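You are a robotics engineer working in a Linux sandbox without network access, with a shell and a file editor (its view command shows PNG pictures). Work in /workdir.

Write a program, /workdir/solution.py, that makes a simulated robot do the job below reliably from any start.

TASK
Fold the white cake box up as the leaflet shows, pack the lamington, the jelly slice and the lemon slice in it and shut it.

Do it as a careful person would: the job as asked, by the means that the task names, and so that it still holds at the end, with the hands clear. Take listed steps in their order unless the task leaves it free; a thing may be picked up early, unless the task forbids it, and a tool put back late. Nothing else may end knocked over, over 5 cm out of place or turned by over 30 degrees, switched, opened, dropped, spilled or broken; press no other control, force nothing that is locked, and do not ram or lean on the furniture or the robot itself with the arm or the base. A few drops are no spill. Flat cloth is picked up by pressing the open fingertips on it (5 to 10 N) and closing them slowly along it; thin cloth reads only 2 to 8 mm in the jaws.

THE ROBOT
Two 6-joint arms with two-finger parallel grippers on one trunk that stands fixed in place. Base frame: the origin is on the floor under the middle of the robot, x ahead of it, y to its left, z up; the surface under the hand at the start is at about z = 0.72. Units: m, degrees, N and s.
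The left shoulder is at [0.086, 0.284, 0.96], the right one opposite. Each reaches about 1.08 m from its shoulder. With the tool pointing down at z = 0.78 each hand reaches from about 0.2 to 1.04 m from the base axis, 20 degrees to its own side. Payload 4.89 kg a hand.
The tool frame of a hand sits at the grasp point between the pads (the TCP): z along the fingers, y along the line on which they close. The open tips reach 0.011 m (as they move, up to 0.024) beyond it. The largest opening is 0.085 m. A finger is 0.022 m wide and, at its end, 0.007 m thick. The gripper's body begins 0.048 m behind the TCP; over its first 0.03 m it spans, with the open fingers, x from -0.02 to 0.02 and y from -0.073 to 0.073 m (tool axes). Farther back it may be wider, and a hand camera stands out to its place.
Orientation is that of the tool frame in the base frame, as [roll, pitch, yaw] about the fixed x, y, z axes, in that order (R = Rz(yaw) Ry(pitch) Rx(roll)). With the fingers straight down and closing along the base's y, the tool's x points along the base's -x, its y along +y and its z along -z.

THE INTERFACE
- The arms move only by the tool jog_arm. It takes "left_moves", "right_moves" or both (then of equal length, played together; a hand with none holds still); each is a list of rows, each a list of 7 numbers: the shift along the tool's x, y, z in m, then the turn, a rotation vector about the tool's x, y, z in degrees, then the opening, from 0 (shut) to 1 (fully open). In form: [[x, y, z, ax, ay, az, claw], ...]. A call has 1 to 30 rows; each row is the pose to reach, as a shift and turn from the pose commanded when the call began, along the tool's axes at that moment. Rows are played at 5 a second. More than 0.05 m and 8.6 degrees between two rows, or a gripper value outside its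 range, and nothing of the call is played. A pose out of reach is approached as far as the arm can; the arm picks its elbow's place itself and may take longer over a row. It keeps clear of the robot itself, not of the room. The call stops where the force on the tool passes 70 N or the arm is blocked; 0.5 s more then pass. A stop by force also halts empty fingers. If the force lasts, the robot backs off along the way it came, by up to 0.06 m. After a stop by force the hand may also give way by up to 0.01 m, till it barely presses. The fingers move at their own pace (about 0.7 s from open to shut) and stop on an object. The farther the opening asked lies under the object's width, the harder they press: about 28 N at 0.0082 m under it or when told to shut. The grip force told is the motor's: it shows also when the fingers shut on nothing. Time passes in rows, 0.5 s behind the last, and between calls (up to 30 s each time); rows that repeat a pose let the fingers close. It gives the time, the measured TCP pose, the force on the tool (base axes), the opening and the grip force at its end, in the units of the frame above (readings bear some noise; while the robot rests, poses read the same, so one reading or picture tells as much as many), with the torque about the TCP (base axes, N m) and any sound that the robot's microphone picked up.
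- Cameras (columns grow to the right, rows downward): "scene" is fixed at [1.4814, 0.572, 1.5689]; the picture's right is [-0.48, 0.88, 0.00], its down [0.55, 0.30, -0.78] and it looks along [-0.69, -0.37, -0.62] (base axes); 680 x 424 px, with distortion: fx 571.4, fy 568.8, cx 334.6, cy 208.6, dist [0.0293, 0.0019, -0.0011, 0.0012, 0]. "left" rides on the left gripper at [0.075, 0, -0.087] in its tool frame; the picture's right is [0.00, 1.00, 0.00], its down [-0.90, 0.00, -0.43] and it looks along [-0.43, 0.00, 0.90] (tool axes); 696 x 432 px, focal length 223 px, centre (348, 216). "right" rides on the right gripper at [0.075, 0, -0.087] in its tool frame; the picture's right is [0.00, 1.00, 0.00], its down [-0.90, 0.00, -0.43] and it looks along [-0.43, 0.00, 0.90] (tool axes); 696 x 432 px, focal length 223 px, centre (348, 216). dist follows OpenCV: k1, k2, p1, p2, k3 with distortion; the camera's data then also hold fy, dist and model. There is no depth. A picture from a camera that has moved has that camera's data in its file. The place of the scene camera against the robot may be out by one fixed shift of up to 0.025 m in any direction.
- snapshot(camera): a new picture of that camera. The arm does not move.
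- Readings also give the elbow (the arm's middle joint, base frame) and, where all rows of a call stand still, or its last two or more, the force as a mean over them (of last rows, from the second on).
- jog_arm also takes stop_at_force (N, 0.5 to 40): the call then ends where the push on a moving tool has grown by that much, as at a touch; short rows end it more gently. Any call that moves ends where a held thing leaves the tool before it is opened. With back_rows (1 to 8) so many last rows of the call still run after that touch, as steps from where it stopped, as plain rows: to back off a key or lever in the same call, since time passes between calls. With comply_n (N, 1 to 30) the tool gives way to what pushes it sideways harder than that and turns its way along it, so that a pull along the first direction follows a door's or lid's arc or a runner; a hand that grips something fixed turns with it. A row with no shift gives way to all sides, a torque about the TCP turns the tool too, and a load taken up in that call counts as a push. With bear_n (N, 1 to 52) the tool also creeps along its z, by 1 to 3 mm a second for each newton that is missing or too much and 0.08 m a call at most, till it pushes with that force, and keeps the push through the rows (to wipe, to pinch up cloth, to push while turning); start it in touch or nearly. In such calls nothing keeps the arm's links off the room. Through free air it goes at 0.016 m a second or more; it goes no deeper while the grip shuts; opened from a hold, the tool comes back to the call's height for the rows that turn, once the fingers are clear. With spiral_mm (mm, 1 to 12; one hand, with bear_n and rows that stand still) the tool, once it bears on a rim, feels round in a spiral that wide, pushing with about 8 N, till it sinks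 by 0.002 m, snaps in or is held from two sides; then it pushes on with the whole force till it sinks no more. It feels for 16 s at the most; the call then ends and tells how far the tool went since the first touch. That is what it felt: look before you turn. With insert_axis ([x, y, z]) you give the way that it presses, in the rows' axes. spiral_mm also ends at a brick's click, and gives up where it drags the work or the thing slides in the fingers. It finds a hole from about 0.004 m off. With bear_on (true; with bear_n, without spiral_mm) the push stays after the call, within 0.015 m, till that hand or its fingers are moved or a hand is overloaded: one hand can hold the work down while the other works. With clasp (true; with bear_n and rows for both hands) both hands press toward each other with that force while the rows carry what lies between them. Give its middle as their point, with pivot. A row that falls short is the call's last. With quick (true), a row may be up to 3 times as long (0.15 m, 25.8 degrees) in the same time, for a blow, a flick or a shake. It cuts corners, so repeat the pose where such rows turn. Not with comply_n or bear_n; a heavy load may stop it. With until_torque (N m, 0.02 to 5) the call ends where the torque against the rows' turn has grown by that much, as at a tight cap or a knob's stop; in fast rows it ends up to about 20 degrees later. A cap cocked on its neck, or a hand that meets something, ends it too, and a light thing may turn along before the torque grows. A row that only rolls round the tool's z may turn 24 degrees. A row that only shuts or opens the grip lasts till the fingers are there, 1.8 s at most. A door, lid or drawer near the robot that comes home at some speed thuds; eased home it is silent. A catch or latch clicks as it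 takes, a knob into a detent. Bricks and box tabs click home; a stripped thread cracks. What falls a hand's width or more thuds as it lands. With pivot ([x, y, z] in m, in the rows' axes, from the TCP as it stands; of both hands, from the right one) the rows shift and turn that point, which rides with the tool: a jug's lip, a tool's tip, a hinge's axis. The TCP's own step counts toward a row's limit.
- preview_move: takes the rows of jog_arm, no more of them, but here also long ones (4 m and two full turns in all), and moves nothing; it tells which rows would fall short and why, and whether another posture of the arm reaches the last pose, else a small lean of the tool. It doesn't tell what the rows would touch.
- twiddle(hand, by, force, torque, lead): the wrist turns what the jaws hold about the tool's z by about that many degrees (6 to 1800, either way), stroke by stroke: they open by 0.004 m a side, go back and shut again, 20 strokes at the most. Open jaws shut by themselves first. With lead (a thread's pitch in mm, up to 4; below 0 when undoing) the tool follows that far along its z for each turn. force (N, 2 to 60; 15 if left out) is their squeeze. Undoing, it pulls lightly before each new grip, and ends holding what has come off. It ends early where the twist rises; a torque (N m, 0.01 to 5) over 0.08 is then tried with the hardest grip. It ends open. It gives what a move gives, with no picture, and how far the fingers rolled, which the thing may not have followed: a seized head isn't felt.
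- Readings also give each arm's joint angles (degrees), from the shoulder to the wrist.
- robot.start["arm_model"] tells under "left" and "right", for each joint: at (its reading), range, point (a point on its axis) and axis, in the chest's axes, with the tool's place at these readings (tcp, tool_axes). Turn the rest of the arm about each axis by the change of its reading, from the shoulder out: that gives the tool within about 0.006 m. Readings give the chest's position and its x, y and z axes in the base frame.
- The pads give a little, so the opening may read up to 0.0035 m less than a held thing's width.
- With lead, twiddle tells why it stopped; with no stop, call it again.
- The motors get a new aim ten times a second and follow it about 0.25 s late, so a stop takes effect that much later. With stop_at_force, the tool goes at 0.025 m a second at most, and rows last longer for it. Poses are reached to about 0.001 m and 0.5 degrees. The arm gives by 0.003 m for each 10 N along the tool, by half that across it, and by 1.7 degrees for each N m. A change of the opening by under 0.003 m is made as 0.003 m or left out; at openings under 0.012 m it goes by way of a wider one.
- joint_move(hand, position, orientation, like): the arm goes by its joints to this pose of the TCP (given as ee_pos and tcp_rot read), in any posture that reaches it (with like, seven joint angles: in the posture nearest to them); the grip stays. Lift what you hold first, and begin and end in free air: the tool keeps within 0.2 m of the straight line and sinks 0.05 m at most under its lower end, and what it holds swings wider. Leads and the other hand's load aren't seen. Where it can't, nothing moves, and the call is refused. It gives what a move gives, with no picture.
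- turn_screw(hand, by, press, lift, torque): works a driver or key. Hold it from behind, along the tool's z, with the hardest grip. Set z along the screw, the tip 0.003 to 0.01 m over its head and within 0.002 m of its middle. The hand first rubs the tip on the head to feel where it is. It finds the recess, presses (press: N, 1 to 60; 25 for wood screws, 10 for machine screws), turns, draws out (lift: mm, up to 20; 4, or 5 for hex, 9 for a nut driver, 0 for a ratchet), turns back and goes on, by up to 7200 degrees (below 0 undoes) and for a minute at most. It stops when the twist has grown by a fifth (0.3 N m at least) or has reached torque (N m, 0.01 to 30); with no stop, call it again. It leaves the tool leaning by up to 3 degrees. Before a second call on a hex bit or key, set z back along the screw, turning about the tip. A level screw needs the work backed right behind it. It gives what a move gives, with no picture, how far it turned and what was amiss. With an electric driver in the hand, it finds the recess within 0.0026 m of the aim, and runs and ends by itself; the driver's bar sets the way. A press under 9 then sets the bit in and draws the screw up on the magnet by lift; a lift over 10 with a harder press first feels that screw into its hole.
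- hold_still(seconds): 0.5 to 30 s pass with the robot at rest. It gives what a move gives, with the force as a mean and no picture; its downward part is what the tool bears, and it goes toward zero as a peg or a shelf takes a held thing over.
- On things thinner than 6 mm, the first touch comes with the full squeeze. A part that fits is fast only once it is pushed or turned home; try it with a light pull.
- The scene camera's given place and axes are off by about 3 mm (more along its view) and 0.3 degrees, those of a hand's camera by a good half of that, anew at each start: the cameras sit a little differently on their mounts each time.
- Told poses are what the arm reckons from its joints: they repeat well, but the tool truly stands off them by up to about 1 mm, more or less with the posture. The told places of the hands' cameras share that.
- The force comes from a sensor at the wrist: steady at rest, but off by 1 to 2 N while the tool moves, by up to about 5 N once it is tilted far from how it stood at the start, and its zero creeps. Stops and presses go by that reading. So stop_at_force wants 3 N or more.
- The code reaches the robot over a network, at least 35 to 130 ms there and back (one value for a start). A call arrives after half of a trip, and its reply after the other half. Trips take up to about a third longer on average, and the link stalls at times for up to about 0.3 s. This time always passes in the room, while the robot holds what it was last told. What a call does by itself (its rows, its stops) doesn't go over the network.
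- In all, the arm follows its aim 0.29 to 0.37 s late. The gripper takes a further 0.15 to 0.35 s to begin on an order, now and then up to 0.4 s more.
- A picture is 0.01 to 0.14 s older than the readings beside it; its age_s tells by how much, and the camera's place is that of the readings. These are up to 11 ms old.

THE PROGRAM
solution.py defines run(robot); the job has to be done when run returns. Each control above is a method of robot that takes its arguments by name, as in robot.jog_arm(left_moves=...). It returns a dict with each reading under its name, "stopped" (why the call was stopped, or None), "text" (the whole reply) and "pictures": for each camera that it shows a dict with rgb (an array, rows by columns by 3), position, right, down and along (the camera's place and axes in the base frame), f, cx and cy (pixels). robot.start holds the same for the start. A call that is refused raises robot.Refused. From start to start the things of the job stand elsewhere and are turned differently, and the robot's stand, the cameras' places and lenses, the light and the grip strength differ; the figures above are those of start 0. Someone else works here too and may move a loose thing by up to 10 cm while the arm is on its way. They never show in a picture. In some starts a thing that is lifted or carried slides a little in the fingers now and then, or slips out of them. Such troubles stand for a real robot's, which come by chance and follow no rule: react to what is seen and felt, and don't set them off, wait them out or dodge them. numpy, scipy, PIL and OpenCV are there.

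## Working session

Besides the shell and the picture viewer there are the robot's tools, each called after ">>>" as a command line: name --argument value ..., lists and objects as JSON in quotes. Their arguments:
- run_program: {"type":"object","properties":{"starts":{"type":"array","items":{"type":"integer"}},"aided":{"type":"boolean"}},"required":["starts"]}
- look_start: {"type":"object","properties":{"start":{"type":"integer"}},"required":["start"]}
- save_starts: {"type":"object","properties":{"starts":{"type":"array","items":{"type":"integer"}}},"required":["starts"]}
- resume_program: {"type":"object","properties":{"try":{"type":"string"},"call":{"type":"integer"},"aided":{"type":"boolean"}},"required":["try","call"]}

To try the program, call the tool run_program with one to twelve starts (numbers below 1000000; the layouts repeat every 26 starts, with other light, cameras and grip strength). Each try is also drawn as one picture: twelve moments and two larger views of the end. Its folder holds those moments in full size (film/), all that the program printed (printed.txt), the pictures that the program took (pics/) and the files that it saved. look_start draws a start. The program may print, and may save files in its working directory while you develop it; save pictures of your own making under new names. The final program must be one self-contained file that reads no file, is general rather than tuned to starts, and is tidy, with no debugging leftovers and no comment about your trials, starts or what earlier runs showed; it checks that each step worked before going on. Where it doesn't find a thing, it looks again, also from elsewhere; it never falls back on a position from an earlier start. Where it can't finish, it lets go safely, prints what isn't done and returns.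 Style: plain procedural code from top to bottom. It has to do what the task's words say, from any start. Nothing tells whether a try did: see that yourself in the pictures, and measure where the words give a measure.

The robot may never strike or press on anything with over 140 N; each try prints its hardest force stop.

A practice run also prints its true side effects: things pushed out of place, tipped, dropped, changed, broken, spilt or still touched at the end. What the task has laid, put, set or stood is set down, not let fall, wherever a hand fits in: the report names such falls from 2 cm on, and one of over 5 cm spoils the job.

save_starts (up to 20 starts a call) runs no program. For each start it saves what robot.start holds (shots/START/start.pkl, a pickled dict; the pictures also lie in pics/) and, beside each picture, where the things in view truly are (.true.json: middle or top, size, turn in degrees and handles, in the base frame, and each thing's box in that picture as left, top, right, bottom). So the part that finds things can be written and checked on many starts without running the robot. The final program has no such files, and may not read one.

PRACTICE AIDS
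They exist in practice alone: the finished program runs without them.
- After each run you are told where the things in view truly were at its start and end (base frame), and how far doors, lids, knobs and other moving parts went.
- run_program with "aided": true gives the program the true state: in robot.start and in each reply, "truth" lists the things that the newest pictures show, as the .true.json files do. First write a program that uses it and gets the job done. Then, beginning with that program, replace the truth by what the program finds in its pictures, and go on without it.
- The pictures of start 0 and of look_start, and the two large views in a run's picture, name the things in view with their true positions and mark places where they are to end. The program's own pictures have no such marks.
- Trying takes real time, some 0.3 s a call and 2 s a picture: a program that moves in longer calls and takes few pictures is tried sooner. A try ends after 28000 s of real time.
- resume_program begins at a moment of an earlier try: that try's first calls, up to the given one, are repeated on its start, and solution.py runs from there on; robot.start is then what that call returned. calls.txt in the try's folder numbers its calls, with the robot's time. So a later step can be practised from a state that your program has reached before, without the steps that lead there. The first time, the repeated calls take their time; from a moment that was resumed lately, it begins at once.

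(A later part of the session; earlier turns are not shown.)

View /workdir/tmp/m.png

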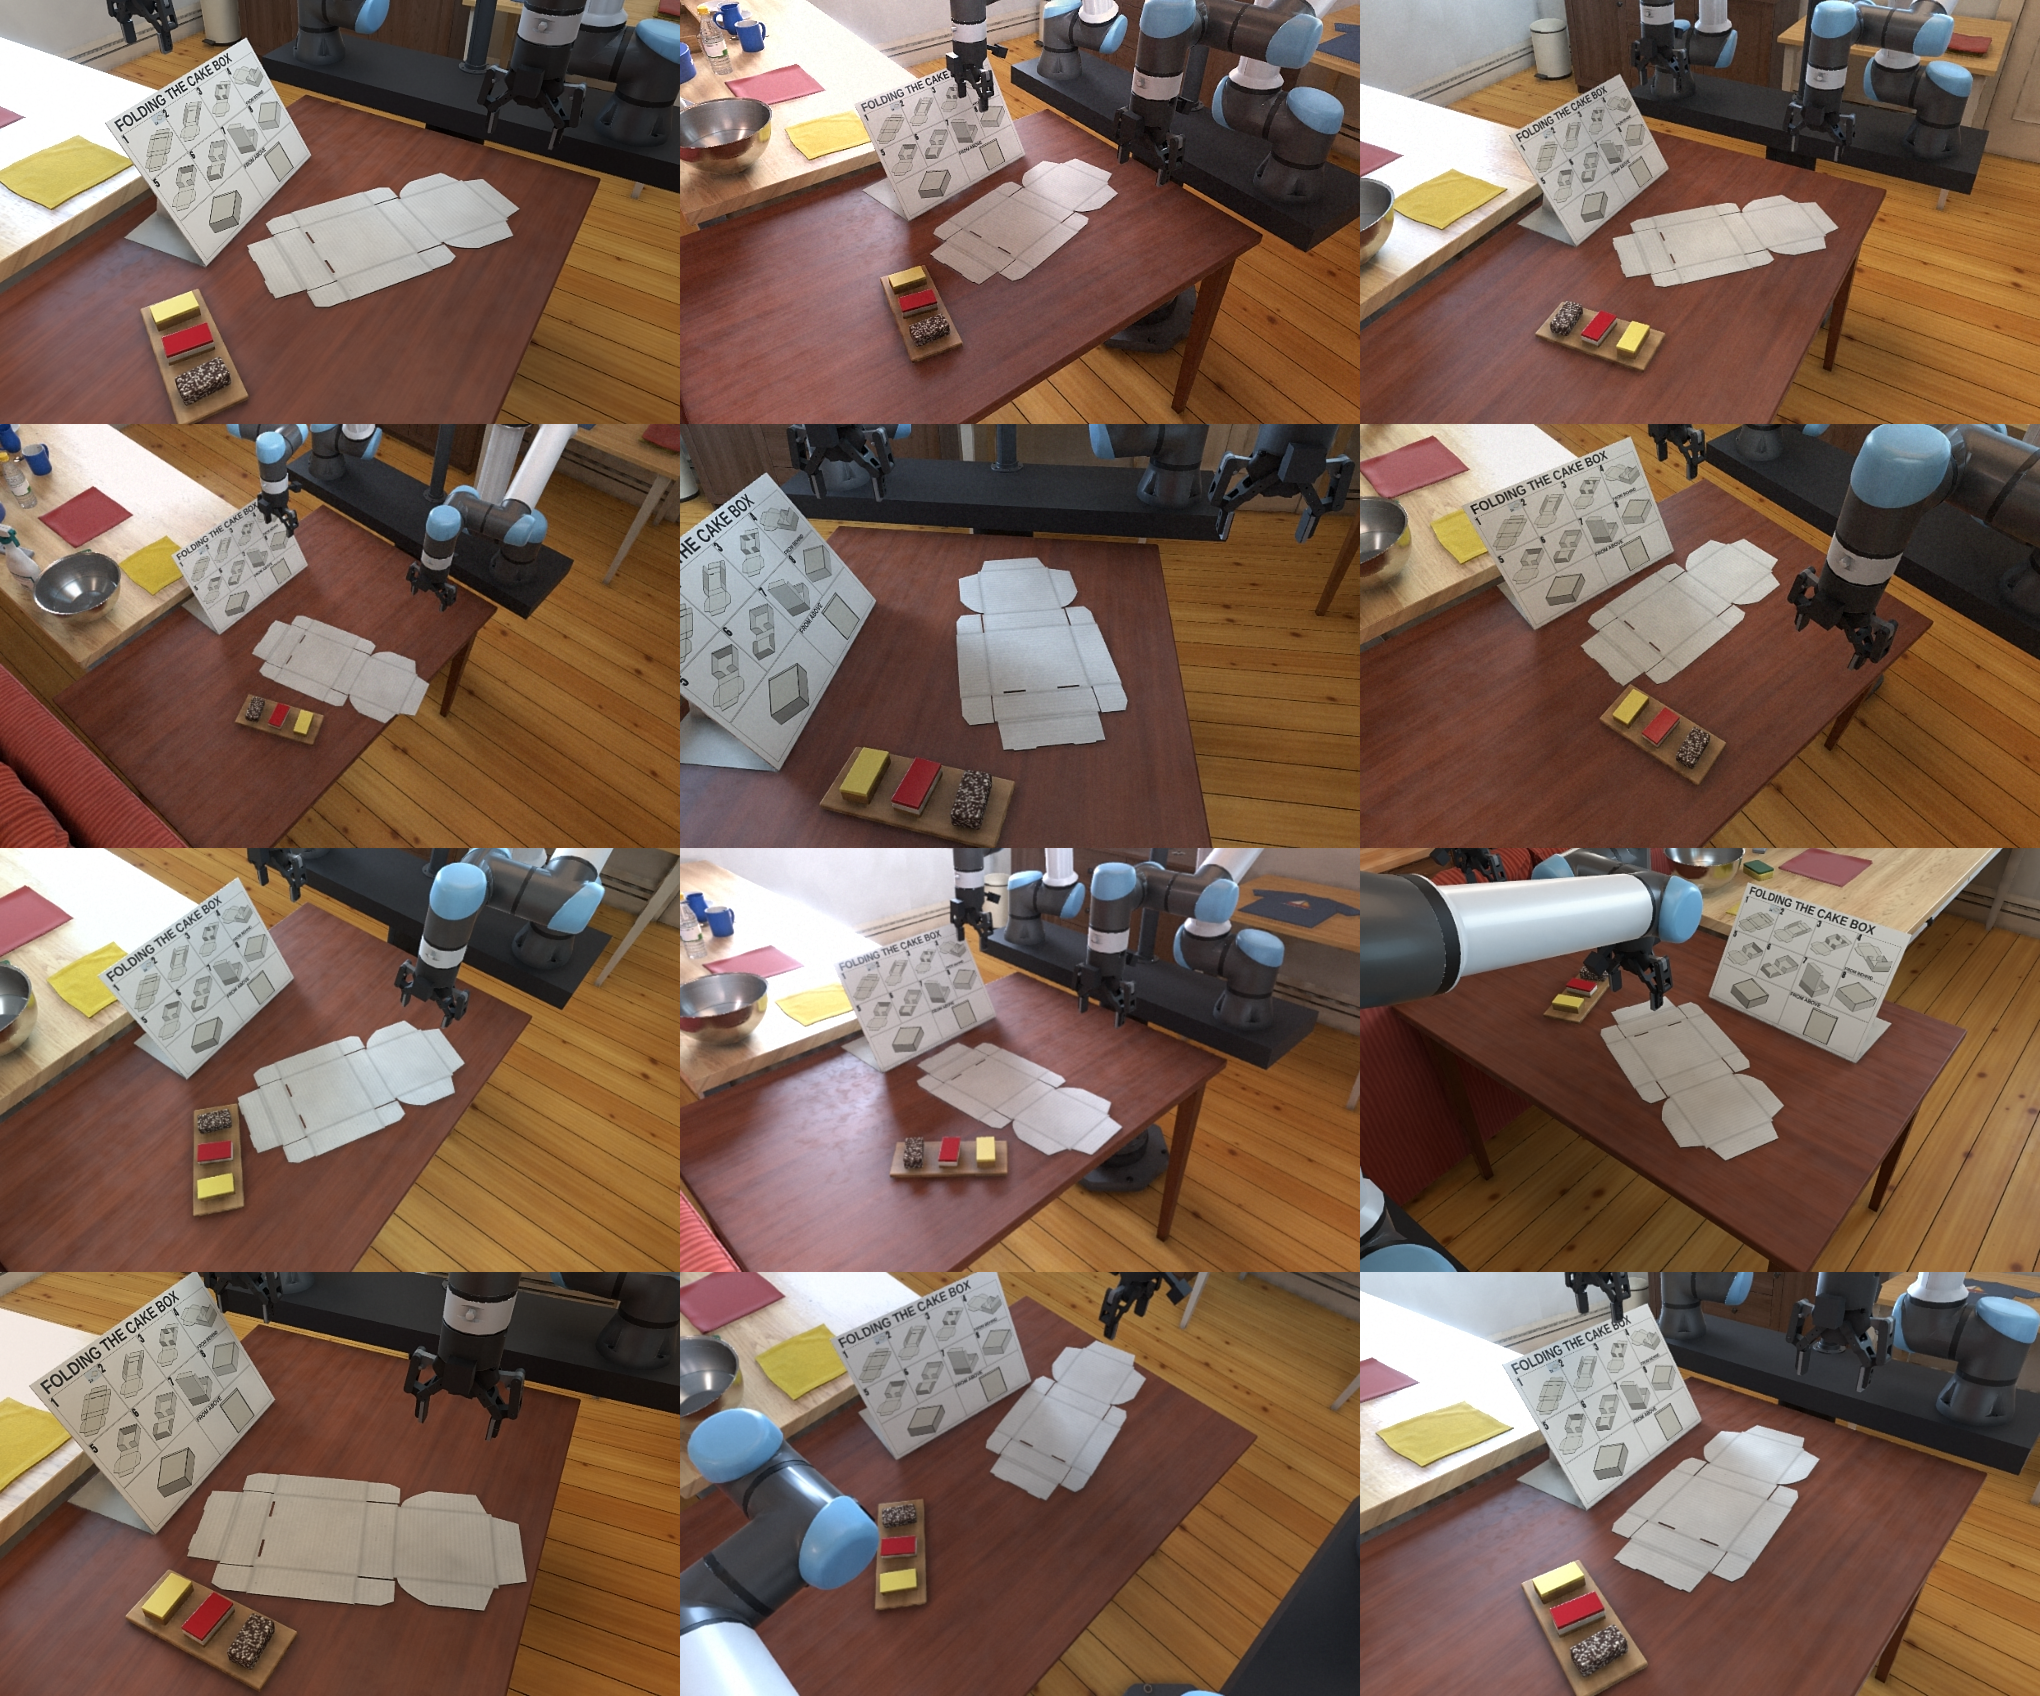

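```bash
cd /workdir; python3 -c "
from PIL import Image
W=Image.new('RGB',(510*4,318*3))
for k,i in enumerate([13,14,15,16,18,19,20,21,22,23,24,25]):
    W.paste(Image.open(f'shots/{i}/pics/000_scene.png').resize((510,318)),((k%4)*510,(k//4)*318))
W.save('tmp/m.png')
"
python3 -c "
import json,pickle,numpy as np
for i in range(18,26):
    T={}
    for c in ['scene','left','right']:
        for t in json.load(open(f'shots/{i}/pics/000_{c}.true.json'))['things']: T[t['name']]=t
    d=pickle.load(open(f'shots/{i}/start.pkl','rb'))
    b=T['white cake box']
    f=lambda n:(T[n]['centre'][:2],T[n]['yaw']) if n in T else None
    print(i,b['centre'],b['yaw'],'front dir',(b['yaw']-90+180)%360-180,'leaf',f('cake box leaflet'),'jelly',f('jelly slice'),'L',d['left_ee_pos'],'R',d['right_ee_pos'],np.round(d['pictures']['scene']['position'],2))
"
```

```text
18 [0.866, -0.181, 0.721] 156.0 front dir 66.0 leaf None jelly ([0.811, 0.167], 160.0) L [0.5713, 0.3198, 1.0322] R [0.5143, -0.2218, 1.0423] [ 0.46 -0.83  1.36]
19 [0.765, -0.241, 0.721] 135.0 front dir 45.0 leaf None jelly ([0.89, 0.151], -24.0) L [0.3978, 0.5972, 1.0362] R [0.6502, -0.3605, 1.0513] [0.33 1.07 1.82]
20 [0.582, 0.028, 0.721] 23.0 front dir -67.0 leaf ([0.769, -0.249], -164.0) jelly ([0.905, 0.032], 126.0) L [0.6712, 0.2593, 0.9671] R [0.5736, -0.2088, 1.02] [1.09 0.6  1.48]
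21 [0.7, -0.149, 0.721] 164.0 front dir 74.0 leaf None jelly ([0.758, 0.241], 29.0) L [0.5145, 0.3, 0.9541] R [0.7083, -0.2087, 0.9782] [ 0.45 -0.84  1.34]
22 [0.609, -0.041, 0.721] 79.0 front dir -11.0 leaf ([0.604, -0.352], 178.0) jelly ([0.962, -0.246], 162.0) L [0.6149, 0.1795, 1.0039] R [0.5588, -0.3987, 0.9846] [1.18 0.37 1.43]
23 [0.65, 0.108, 0.721] 122.0 front dir 32.0 leaf ([0.638, -0.253], 179.0) jelly ([0.984, 0.026], -172.0) L [0.7028, 0.3463, 1.0044] R [0.5376, -0.1597, 1.0124] [1.39 0.25 1.33]
24 [0.755, 0.082, 0.721] 70.0 front dir -20.0 leaf ([0.794, -0.207], 179.0) jelly ([1.03, 0.099], -9.0) L [0.6537, 0.4194, 1.044] R [0.5478, -0.1197, 0.9567] [1.31 0.33 1.49]
25 [0.503, 0.059, 0.721] 123.0 front dir 33.0 leaf ([0.743, -0.255], -170.0) jelly ([0.899, 0.146], 42.0) L [0.6296, 0.3262, 0.9677] R [0.6684, -0.1823, 0.9623] [1.11 0.31 1.6 ]
```

View /workdir/tmp/m.png

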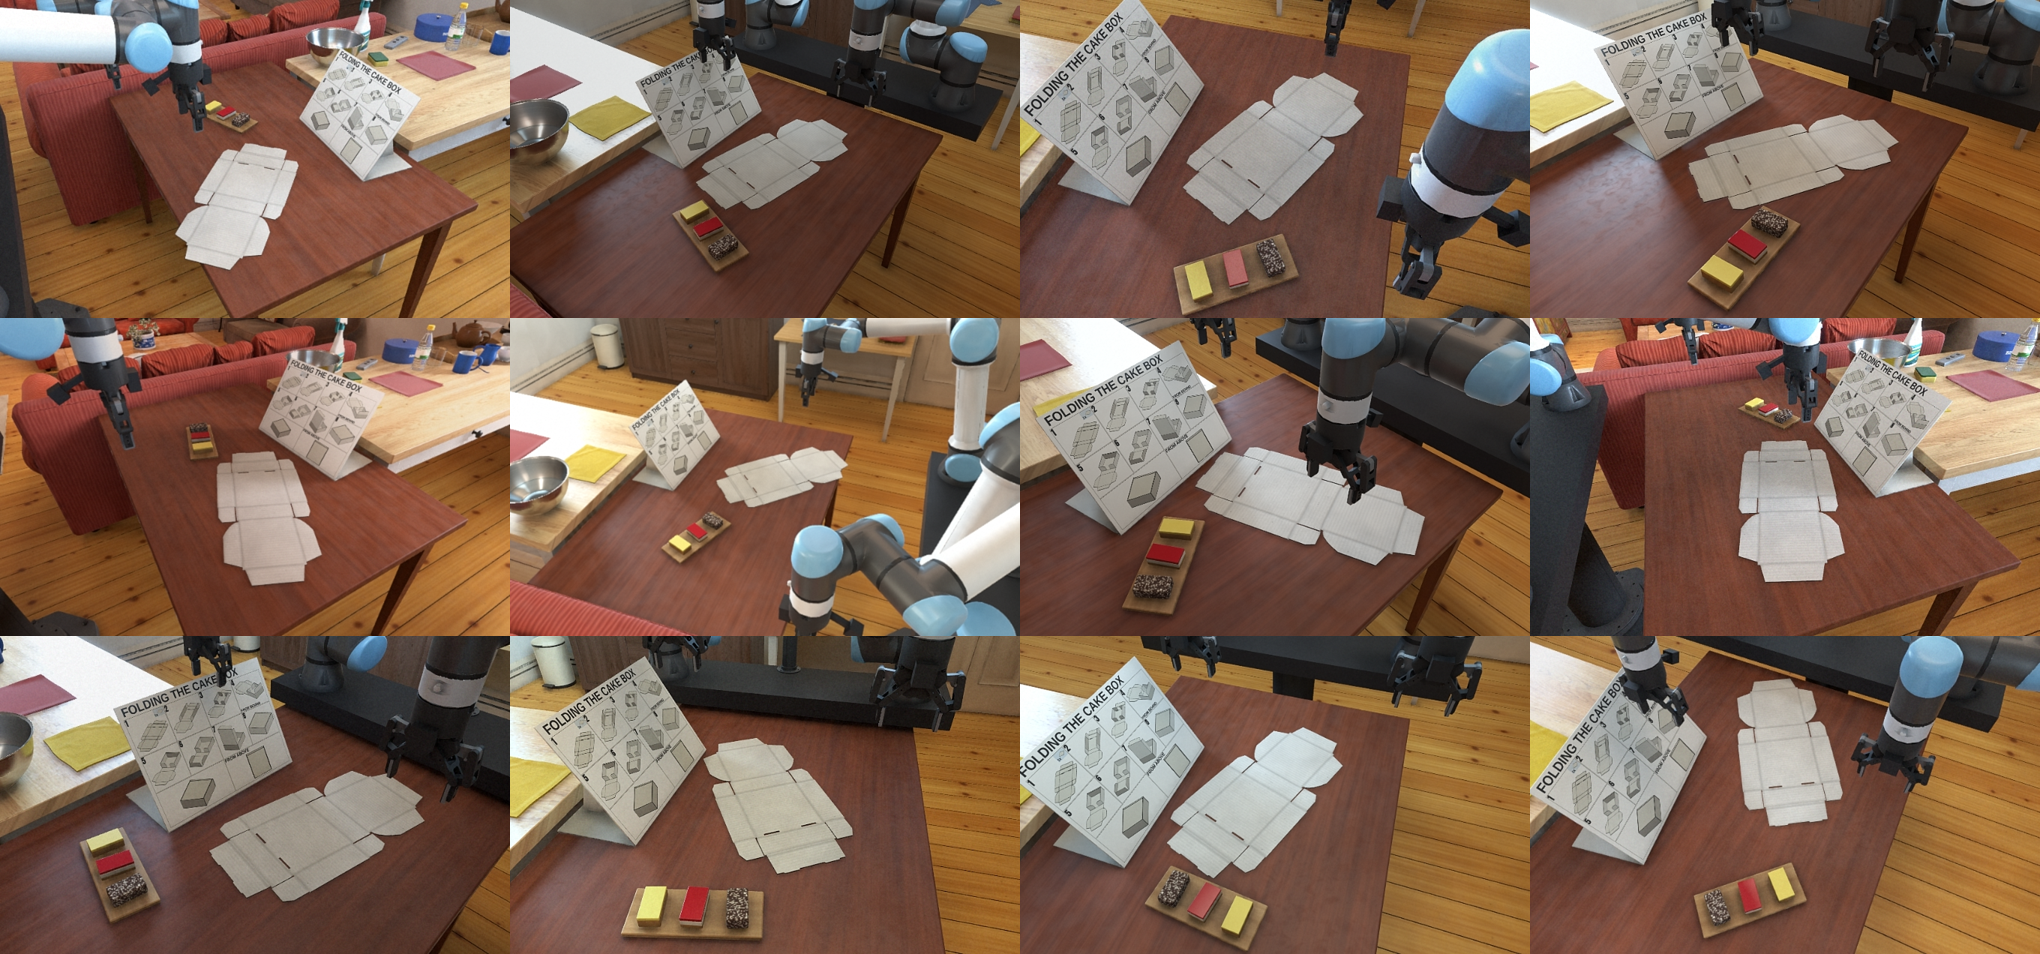

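```bash
cd /workdir; cat > lib0.py <<'EOF'
import numpy as np, cv2, pickle, json
from scipy.spatial.transform import Rotation as Rot, Slerp
np.set_printoptions(precision=4, suppress=True, linewidth=160)
def pose_of(r, h):
    return np.array(r[h+'_ee_pos'], float), Rot.from_euler('xyz', r[h+'_tcp_rot'], degrees=True).as_matrix()
class S: pass
def init(robot):
    S.robot=robot; S.last=robot.start
    S.cmd={h:pose_of(robot.start,h) for h in ('left','right')}
    S.grip={h:min(1,robot.start[h+'_width']/0.085) for h in ('left','right')}
def go(h,p,R,grip=None,step=0.04,ang=7.5,**kw):
    p0,R0=S.cmd[h]; p=np.array(p,float)
    g=S.grip[h] if grip is None else grip
    rv=Rot.from_matrix(R0.T@R).as_rotvec()
    n=int(max(1,np.ceil(np.linalg.norm(p-p0)/step),np.ceil(np.degrees(np.linalg.norm(rv))/ang)))
    P=[(p0+(p-p0)*k/n,R0@Rot.from_rotvec(rv*k/n).as_matrix()) for k in range(1,n+1)]
    for i in range(0,n,30):
        p0,R0=S.cmd[h]
        rows=[[*map(float,R0.T@(a-p0)),*map(float,Rot.from_matrix(R0.T@b).as_rotvec(degrees=True)),g] for a,b in P[i:i+30]]
        r=S.robot.jog_arm(**{h+'_moves':rows},**kw)
        S.last=r; S.grip[h]=g
        S.cmd[h]=P[i:i+30][-1]
        if r['stopped']:
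            print('stopped',r['stopped']); S.cmd[h]=pose_of(r,h); break
    return r
def snap(c,name=None):
    r=S.robot.snapshot(camera=c); pic=r['pictures'][c]
    if name: pickle.dump(r,open(name+'.pkl','wb'))
    return pic
def look_pose(campos,along,down):
    along=np.array(along,float); along/=np.linalg.norm(along)
    down=np.array(down,float); down-=along*(down@along); down/=np.linalg.norm(down)
    right=np.cross(down,along)
    C=np.array([right,down,along]).T
    a=np.radians(25.5)
    Ct=np.array([[0,1,0],[-np.cos(a),0,-np.sin(a)],[-np.sin(a),0,np.cos(a)]]).T
    R=C@Ct.T
    return np.array(campos)-R@np.array([0.075,0,-0.087]),R
EOF
cat lib0.py > solution.py; cat >> solution.py <<'EOF'
def run(robot):
    init(robot)
    print([ (t['name']) for t in robot.start.get('truth',[])] if isinstance(robot.start.get('truth'),list) else robot.start.get('truth'))
    n=np.array([np.cos(np.radians(96)),np.sin(np.radians(96)),0]); u=np.array([n[1],-n[0],0])
    c=np.array([0.645,-0.236,0.853])+n*0.03
    N=n*np.cos(0.45)+np.array([0,0,np.sin(0.45)])
    up=np.cross(N,-u); up*=np.sign(up[2])
    h='left'
    for k,(d,du,dv) in enumerate([(0.24,0,0.0),(0.16,0.11,0.03),(0.16,0,0.03),(0.16,-0.11,0.03)]):
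        p,R=look_pose(c+N*d+u*du+up*dv,-N,-up)
        print(p,R)
        r=go(h,p,R); 
        if k==0: print(r['text']); print(r.keys(), r['pictures'].keys())
        snap(h,f'leaf{k}')
    p,R=look_pose([0.6,0.12,1.0],[0,0,-1],[0.35,-0.94,0])
    go(h,S.cmd[h][0]+[0,0.1,0.1],S.cmd[h][1])
    p,R=look_pose([0.6,0.12,1.0],[0,0,-1],[-0.35,0.94,0])
    go(h,p,R); snap(h,'top0')
    p,R=look_pose([0.72,0.17,0.88],[0,0,-1],[-0.35,0.94,0])
    go(h,p,R); snap(h,'top1')
    p,R=look_pose([0.56,0.11,0.88],[0,0,-1],[-0.35,0.94,0])
    go(h,p,R); snap(h,'top2')
    p,R=look_pose([0.40,0.05,0.88],[0,0,-1],[-0.35,0.94,0])
    go(h,p,R); snap(h,'top3')
EOF
```

```text
(no output)
```

>>> run_program --starts '[0]' --aided true

```text
start 0: the program ran to its end; ended at 18 s after 17 calls; force stops 0; side effects: cake board was pushed out of place; picture: runs/003_start0/film.png
truly, at the start (base frame, m): white cake box middle [0.63, 0.129, 0.721], turned 111.0 degrees; lamington middle [0.946, 0.124, 0.743], turned 146.0 degrees; white cake box inside top [0.628, 0.129, 0.723], turned 111.0 degrees; jelly slice middle [0.9, 0.065, 0.742], turned 139.0 degrees; lemon slice middle [0.854, 0.006, 0.742], turned 144.0 degrees; cake box leaflet middle [0.645, -0.236, 0.853], turned -174.0 degrees; white cake box right front ear middle [0.697, 0.27, 0.721], turned to -0.0 degrees (shut 90.0, open 0.0); white cake box right side middle [0.592, 0.231, 0.721], turned to -0.0 degrees (shut 90.0, open 0.0); white cake box left back ear middle [0.563, -0.011, 0.721], turned to 0.0 degrees (shut 90.0, open 0.0); white cake box left lid wing middle [0.454, -0.041, 0.721], turned to 0.0 degrees (shut 90.0, open 0.0); white cake box right back ear middle [0.487, 0.191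, 0.721], turned to 0.0 degrees (shut 90.0, open 0.0); white cake box left side middle [0.668, 0.028, 0.721], turned to -0.0 degrees (shut 90.0, open 0.0); white cake box lid middle [0.423, 0.051, 0.721], turned to 0.0 degrees (shut 90.0, open 0.0); white cake box front wall middle [0.736, 0.169, 0.721], turned to -0.0 degrees (shut 90.0, open 0.0); white cake box back wall middle [0.524, 0.089, 0.721], turned to -0.0 degrees (shut 90.0, open 0.0); white cake box wall top middle [0.764, 0.18, 0.721], turned to -0.0 degrees (shut 90.0, open 0.0)
truly, at the end (base frame, m): white cake box middle [0.583, 0.05, 0.722], turned 104.0 degrees; lamington middle [0.983, 0.096, 0.743], turned 153.0 degrees; white cake box inside top [0.581, 0.05, 0.723], turned 104.0 degrees; jelly slice middle [0.944, 0.032, 0.742], turned 146.0 degrees; lemon slice middle [0.904, -0.032, 0.742], turned 150.0 degrees; white cake box right lid wing middle [0.341, 0.092, 0.722], turned to 0.0 degrees (shut 90.0, open 0.0); white cake box right back ear middle [0.448, 0.129, 0.722], turned to 0.4 degrees (shut 90.0, open 0.0); white cake box lid middle [0.368, -0.002, 0.722], turned to -0.0 degrees (shut 90.0, open 0.0); white cake box back wall middle [0.473, 0.023, 0.722], turned to -0.0 degrees (shut 90.0, open 0.0); white cake box lid flap middle [0.267, -0.027, 0.722], turned to 0.0 degrees (shut 90.0, open 0.0); white cake box left lid wing middle [0.388, -0.098, 0.722], turned to 0.0 degrees (shut 90.0, open 0.0); white cake box right side middle [0.557, 0.156, 0.722], turned to -0.0 degrees (shut 90.0, open 0.0); white cake box left back ear middle [0.499, -0.081, 0.722], turned to 0.0 degrees (shut 90.0, open 0.0); cake box leaflet middle [0.645, -0.236, 0.853], turned -174.0 degrees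; white cake box left side middle [0.608, -0.055, 0.722], turned to 0.0 degrees (shut 90.0, open 0.0); white cake box right front ear middle [0.666, 0.182, 0.722], turned to 0.4 degrees (shut 90.0, open 0.0)
truly, parts that move: white cake box right front ear turns from 90 (shut) to 0 (open) degrees: -0 at the start, -0 to 0.4 on the way, 0.4 at the end; white cake box right side turns from 90 (shut) to 0 (open) degrees: -0 at the start, -0 to -0 on the way, -0 at the end; white cake box left back ear turns from 90 (shut) to 0 (open) degrees: 0 at the start, 0 to 0 on the way, 0 at the end; white cake box left lid wing turns from 90 (shut) to 0 (open) degrees: 0 at the start, 0 to 0 on the way, 0 at the end; white cake box right back ear turns from 90 (shut) to 0 (open) degrees: 0 at the start, 0 to 0.4 on the way, 0.4 at the end; white cake box left side turns from 90 (shut) to 0 (open) degrees: -0 at the start, -0 to -0 on the way, 0 at the end; white cake box lid turns from 90 (shut) to 0 (open) degrees: 0 at the start, 0 to 0 on the way, -0 at the end; white cake box front wall turns from 90 (shut) to 0 (open) degrees: -0 at the start, -0 to -0 on the way, 0 at the end
['white cake box', 'lamington', 'white cake box inside', 'jelly slice', 'lemon slice', 'cake box leaflet', 'white cake box right front ear', 'white cake box right side', 'white cake box left back ear', 'white cake box left lid wing', 'white cake box right back ear', 'white cake box left side', 'white cake box lid', 'white cake box front wall', 'white cake box back wall', 'white cake box wall top']
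[ 0.6283 -0.0774  0.882 ] [[ 0.0005 -0.9945  0.1045]
 [-0.0049 -0.1045 -0.9945]
 [ 1.      0.     -0.0049]]
time_s: 4.3
left_ee_pos: [0.6278, -0.0767, 0.8819]
left_tcp_rot: [-168.7, -88.3, -95.6]
left_force: [1.5, -2.3, 0.3]
left_moment: [0.07, 0.07, -0.19]
left_width: 0.0851
left_gripper_force: 0.1
left_joint angles: [12.3, 65.9, 0.0, 85.4, 235.8, 18.1, 174.4]
left_elbow: [0.438, 0.3301, 1.1333]
right_ee_pos: [0.5419, -0.1452, 0.9941]
right_tcp_rot: [180.0, 0.1, -180.0]
right_force: [-0.4, 0.2, 0.0]
right_moment: [-0.02, -0.06, 0.0]
right_width: 0.0851
right_gripper_force: 0.0
right_joint angles: [15.7, 9.9, 0.0, 101.5, 111.4, 90.0, 15.7]
right_elbow: [0.1279, -0.394, 1.3791]
left joints allow a turn about the tool's z of: [350.0, 0.0]
chest position: [0.0001, -0.0001, 0.9601]
chest axes: [[1.0, -0.0001, -0.0001], [0.0001, 1.0, 0.0], [0.0001, 0.0, 1.0]]
dict_keys(['stopped', 'text', 'time_s', 'left_ee_pos', 'left_tcp_rot', 'left_force', 'left_moment', 'left_width', 'left_gripper_force', 'left_joint angles', 'left_elbow', 'right_ee_pos', 'right_tcp_rot', 'right_force', 'right_moment', 'right_width', 'right_gripper_force', 'right_joint angles', 'right_elbow', "left joints allow a turn about the tool's z of", 'chest position', 'chest axes', 'truth', 'pictures']) dict_keys([])
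[ 0.7466 -0.1505  0.8742] [[ 0.0005 -0.9945  0.1045]
 [-0.0049 -0.1045 -0.9945]
 [ 1.      0.     -0.0049]]
stopped stopped in row 4 (left hand): the arm was blocked (forearm on something outside); the commanded pose is now the measured one
[ 0.6372 -0.162   0.8742] [[ 0.0005 -0.9945  0.1045]
 [-0.0049 -0.1045 -0.9945]
 [ 1.      0.     -0.0049]]
stopped stopped in row 2 (left hand): the arm was blocked (forearm on something outside); the commanded pose is now the measured one
[ 0.5278 -0.1735  0.8742] [[ 0.0005 -0.9945  0.1045]
 [-0.0049 -0.1045 -0.9945]
 [ 1.      0.     -0.0049]]
stopped stopped in row 4 (left hand): the arm was blocked (forearm on something outside); the commanded pose is now the measured one
```

```bash
cd /workdir; ls -R runs/003_start0 | head -60; cat runs/003_start0/calls.txt | cut -c1-200
```

```text
runs/003_start0:
calls.txt
film
film.png
leaf0.pkl
leaf1.pkl
leaf2.pkl
leaf3.pkl
pics
printed.txt
solution.py
top0.pkl
top1.pkl
top2.pkl
top3.pkl

runs/003_start0/film:
00_0s.png
01_0s.png
02_6s.png
03_6s.png
04_6s.png
05_12s.png
06_12s.png
07_18s.png
08_18s.png
09_18s.png
10_18s.png
11_18s.png

runs/003_start0/pics:
000_left.json
000_left.png
000_right.json
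000_right.png
000_scene.json
000_scene.png
002_left.json
002_left.png
005_left.json
005_left.png
007_left.json
007_left.png
009_left.json
009_left.png
013_left.json
013_left.png
015_left.json
015_left.png
017_left.json
017_left.png
020_left.json
020_left.png
1 4.3 s jog_arm
2 4.4 s snapshot
3 5.8 s jog_arm
4 5.8 s snapshot
5 6.9 s jog_arm
6 7.0 s snapshot
7 8.4 s jog_arm
8 8.4 s snapshot
9 9.9 s jog_arm
10 12.5 s jog_arm
11 12.5 s snapshot
12 14.2 s jog_arm
13 14.2 s snapshot
14 15.8 s jog_arm
15 15.9 s snapshot
16 17.5 s jog_arm
17 17.6 s snapshot
```

View /workdir/runs/003_start0/film.png

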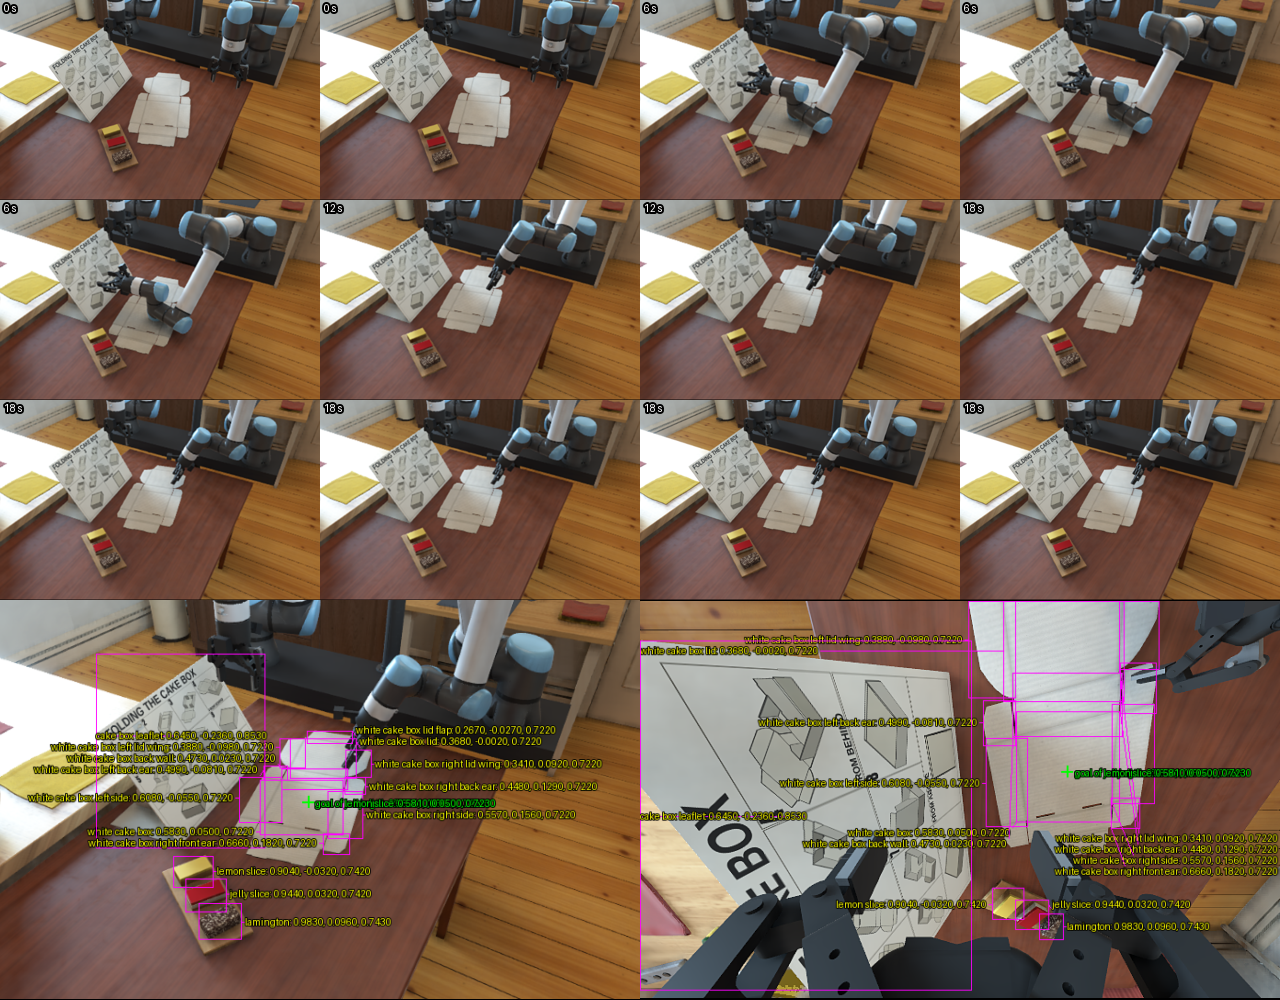

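```bash
cd /workdir; python3 -c "
from PIL import Image
W=Image.new('RGB',(696*2,432*2))
for k,n in enumerate(['002','005','007','009']):
    W.paste(Image.open(f'runs/003_start0/pics/{n}_left.png'),((k%2)*696,(k//2)*432))
W.save('tmp/m.png')
W=Image.new('RGB',(696*2,432*2))
for k,n in enumerate(['013','015','017','020']):
    W.paste(Image.open(f'runs/003_start0/pics/{n}_left.png'),((k%2)*696,(k//2)*432))
W.save('tmp/m2.png')
"
```

```text
(no output)
```

View /workdir/tmp/m.png

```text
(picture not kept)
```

View /workdir/tmp/m2.png

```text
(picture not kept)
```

```bash
cd /workdir; cat > tmp/rect.py <<'EOF'
import pickle,numpy as np,cv2,json
from PIL import Image
a=Image.open('runs/003_start0/pics/007_left.png').crop((140,100,640,310)).resize((1750,735),Image.LANCZOS)
b=Image.open('runs/003_start0/pics/009_left.png').crop((20,200,540,320)).resize((1750,404),Image.LANCZOS)
W=Image.new('RGB',(1750,1139)); W.paste(a,(0,0)); W.paste(b,(0,735)); W.save('tmp/m.png')
T={}
for n in ['top0','top1','top2','top3']:
    r=pickle.load(open(f'runs/003_start0/{n}.pkl','rb'))
    for t in r['truth']: T[t['name']]=t
b=T['white cake box']; print(b)
yaw=np.radians(b['yaw']-90); ex=np.array([np.cos(yaw),np.sin(yaw),0]); ey=np.array([-ex[1],ex[0],0]); c=np.array(b['centre'])
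for n,t in T.items():
    if 'pivot' in t:
        f=lambda p:np.round([(np.array(p)-c)@ex,(np.array(p)-c)@ey,p[2]],4)
        print(n,'c',f(t['centre']),'piv',f(t['pivot']),'ax',np.round([np.array(t['axis'])@ex,np.array(t['axis'])@ey],2),t['shut_open'],[f(h) for h in t.get('handles',[])])
out=[]
for n in ['top0','top2','top3']:
    r=pickle.load(open(f'runs/003_start0/{n}.pkl','rb')); p=r['pictures']['left']
    s=3.0
    U,V=np.meshgrid(np.arange(-360*s,220*s)/s/1000,np.arange(150*s,-150*s,-1)/s/1000)
    P=c+U[...,None]*ex+V[...,None]*ey; P[...,2]=0.723
    d=P-np.array(p['position']); z=d@np.array(p['along'])
    u=p['cx']+p['f']*(d@np.array(p['right']))/z; v=p['cy']+p['f']*(d@np.array(p['down']))/z
    im=cv2.remap(p['rgb'],u.astype('f4')-0.5,v.astype('f4')-0.5,cv2.INTER_CUBIC)
    for x in range(-350,220,50): cv2.line(im,(int((x+360)*s),0),(int((x+360)*s),15),(0,255,0),1); cv2.putText(im,str(x),(int((x+360)*s),28),0,0.5,(0,255,0))
    for y in range(-150,150,50): cv2.line(im,(0,int((150-y)*s)),(15,int((150-y)*s)),(0,255,0),1); cv2.putText(im,str(y),(18,int((150-y)*s)),0,0.5,(0,255,0))
    Image.fromarray(im).save(f'tmp/rect_{n}.png')
EOF
python3 tmp/rect.py
```

```text
{'name': 'white cake box', 'centre': [0.583, 0.05, 0.722], 'size': [0.163, 0.173, 0.003], 'yaw': 104.0, 'tilt': 0, 'foot_top_z': [0.72, 0.723]}
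white cake box right side c [4.000e-04 1.091e-01 7.220e-01] piv [-1.00e-04  8.25e-02  7.22e-01] ax [ 1. -0.] [90.0, 0.0] []
white cake box right front ear c [0.1125 0.108  0.722 ] piv [0.0838 0.109  0.722 ] ax [-0. -1.] [90.0, 0.0] [array([0.135 , 0.1034, 0.722 ])]
white cake box front wall c [ 1.133e-01 -4.000e-04  7.220e-01] piv [8.66e-02 1.00e-04 7.22e-01] ax [-0. -1.] [90.0, 0.0] []
white cake box right back ear c [-0.1119  0.1093  0.722 ] piv [-0.083   0.1093  0.722 ] ax [0. 1.] [90.0, 0.0] [array([-0.1347,  0.1047,  0.722 ])]
white cake box wall top c [1.433e-01 3.000e-04 7.220e-01] piv [1.392e-01 3.000e-04 7.220e-01] ax [-0. -1.] [90.0, 0.0] []
white cake box inner wall c [1.722e-01 4.000e-04 7.220e-01] piv [ 1.462e-01 -4.000e-04  7.220e-01] ax [-0. -1.] [90.0, 0.0] [array([ 1.906e-01, -1.000e-04,  7.220e-01])]
white cake box back wall c [-1.133e-01  4.000e-04  7.220e-01] piv [-0.0863  0.0009  0.722 ] ax [0. 1.] [90.0, 0.0] []
white cake box left side c [-0.0011 -0.1079  0.722 ] piv [-7.00e-04 -8.12e-02  7.22e-01] ax [-1.  0.] [90.0, 0.0] []
white cake box left front ear c [ 0.1121 -0.1083  0.722 ] piv [ 0.0823 -0.1081  0.722 ] ax [-0. -1.] [90.0, 0.0] [array([ 0.1344, -0.0974,  0.722 ])]
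white cake box left back ear c [-0.1132 -0.1068  0.722 ] piv [-0.0836 -0.108   0.722 ] ax [0. 1.] [90.0, 0.0] [array([-0.1353, -0.0961,  0.722 ])]
white cake box right lid wing c [-0.2247  0.0993  0.722 ] piv [-0.2217  0.078   0.722 ] ax [ 1. -0.] [90.0, 0.0] [array([-0.237 ,  0.1158,  0.722 ])]
white cake box lid c [-0.2212  0.0016  0.722 ] piv [-0.1399  0.0009  0.722 ] ax [0. 1.] [90.0, 0.0] []
white cake box lid flap c [-0.3252  0.0017  0.722 ] piv [-0.3027  0.0013  0.722 ] ax [0. 1.] [90.0, 0.0] [array([-0.3396,  0.0022,  0.722 ])]
white cake box left lid wing c [-0.225  -0.0964  0.722 ] piv [-0.2219 -0.0756  0.722 ] ax [-1.  0.] [90.0, 0.0] [array([-0.2374, -0.1129,  0.722 ])]
```

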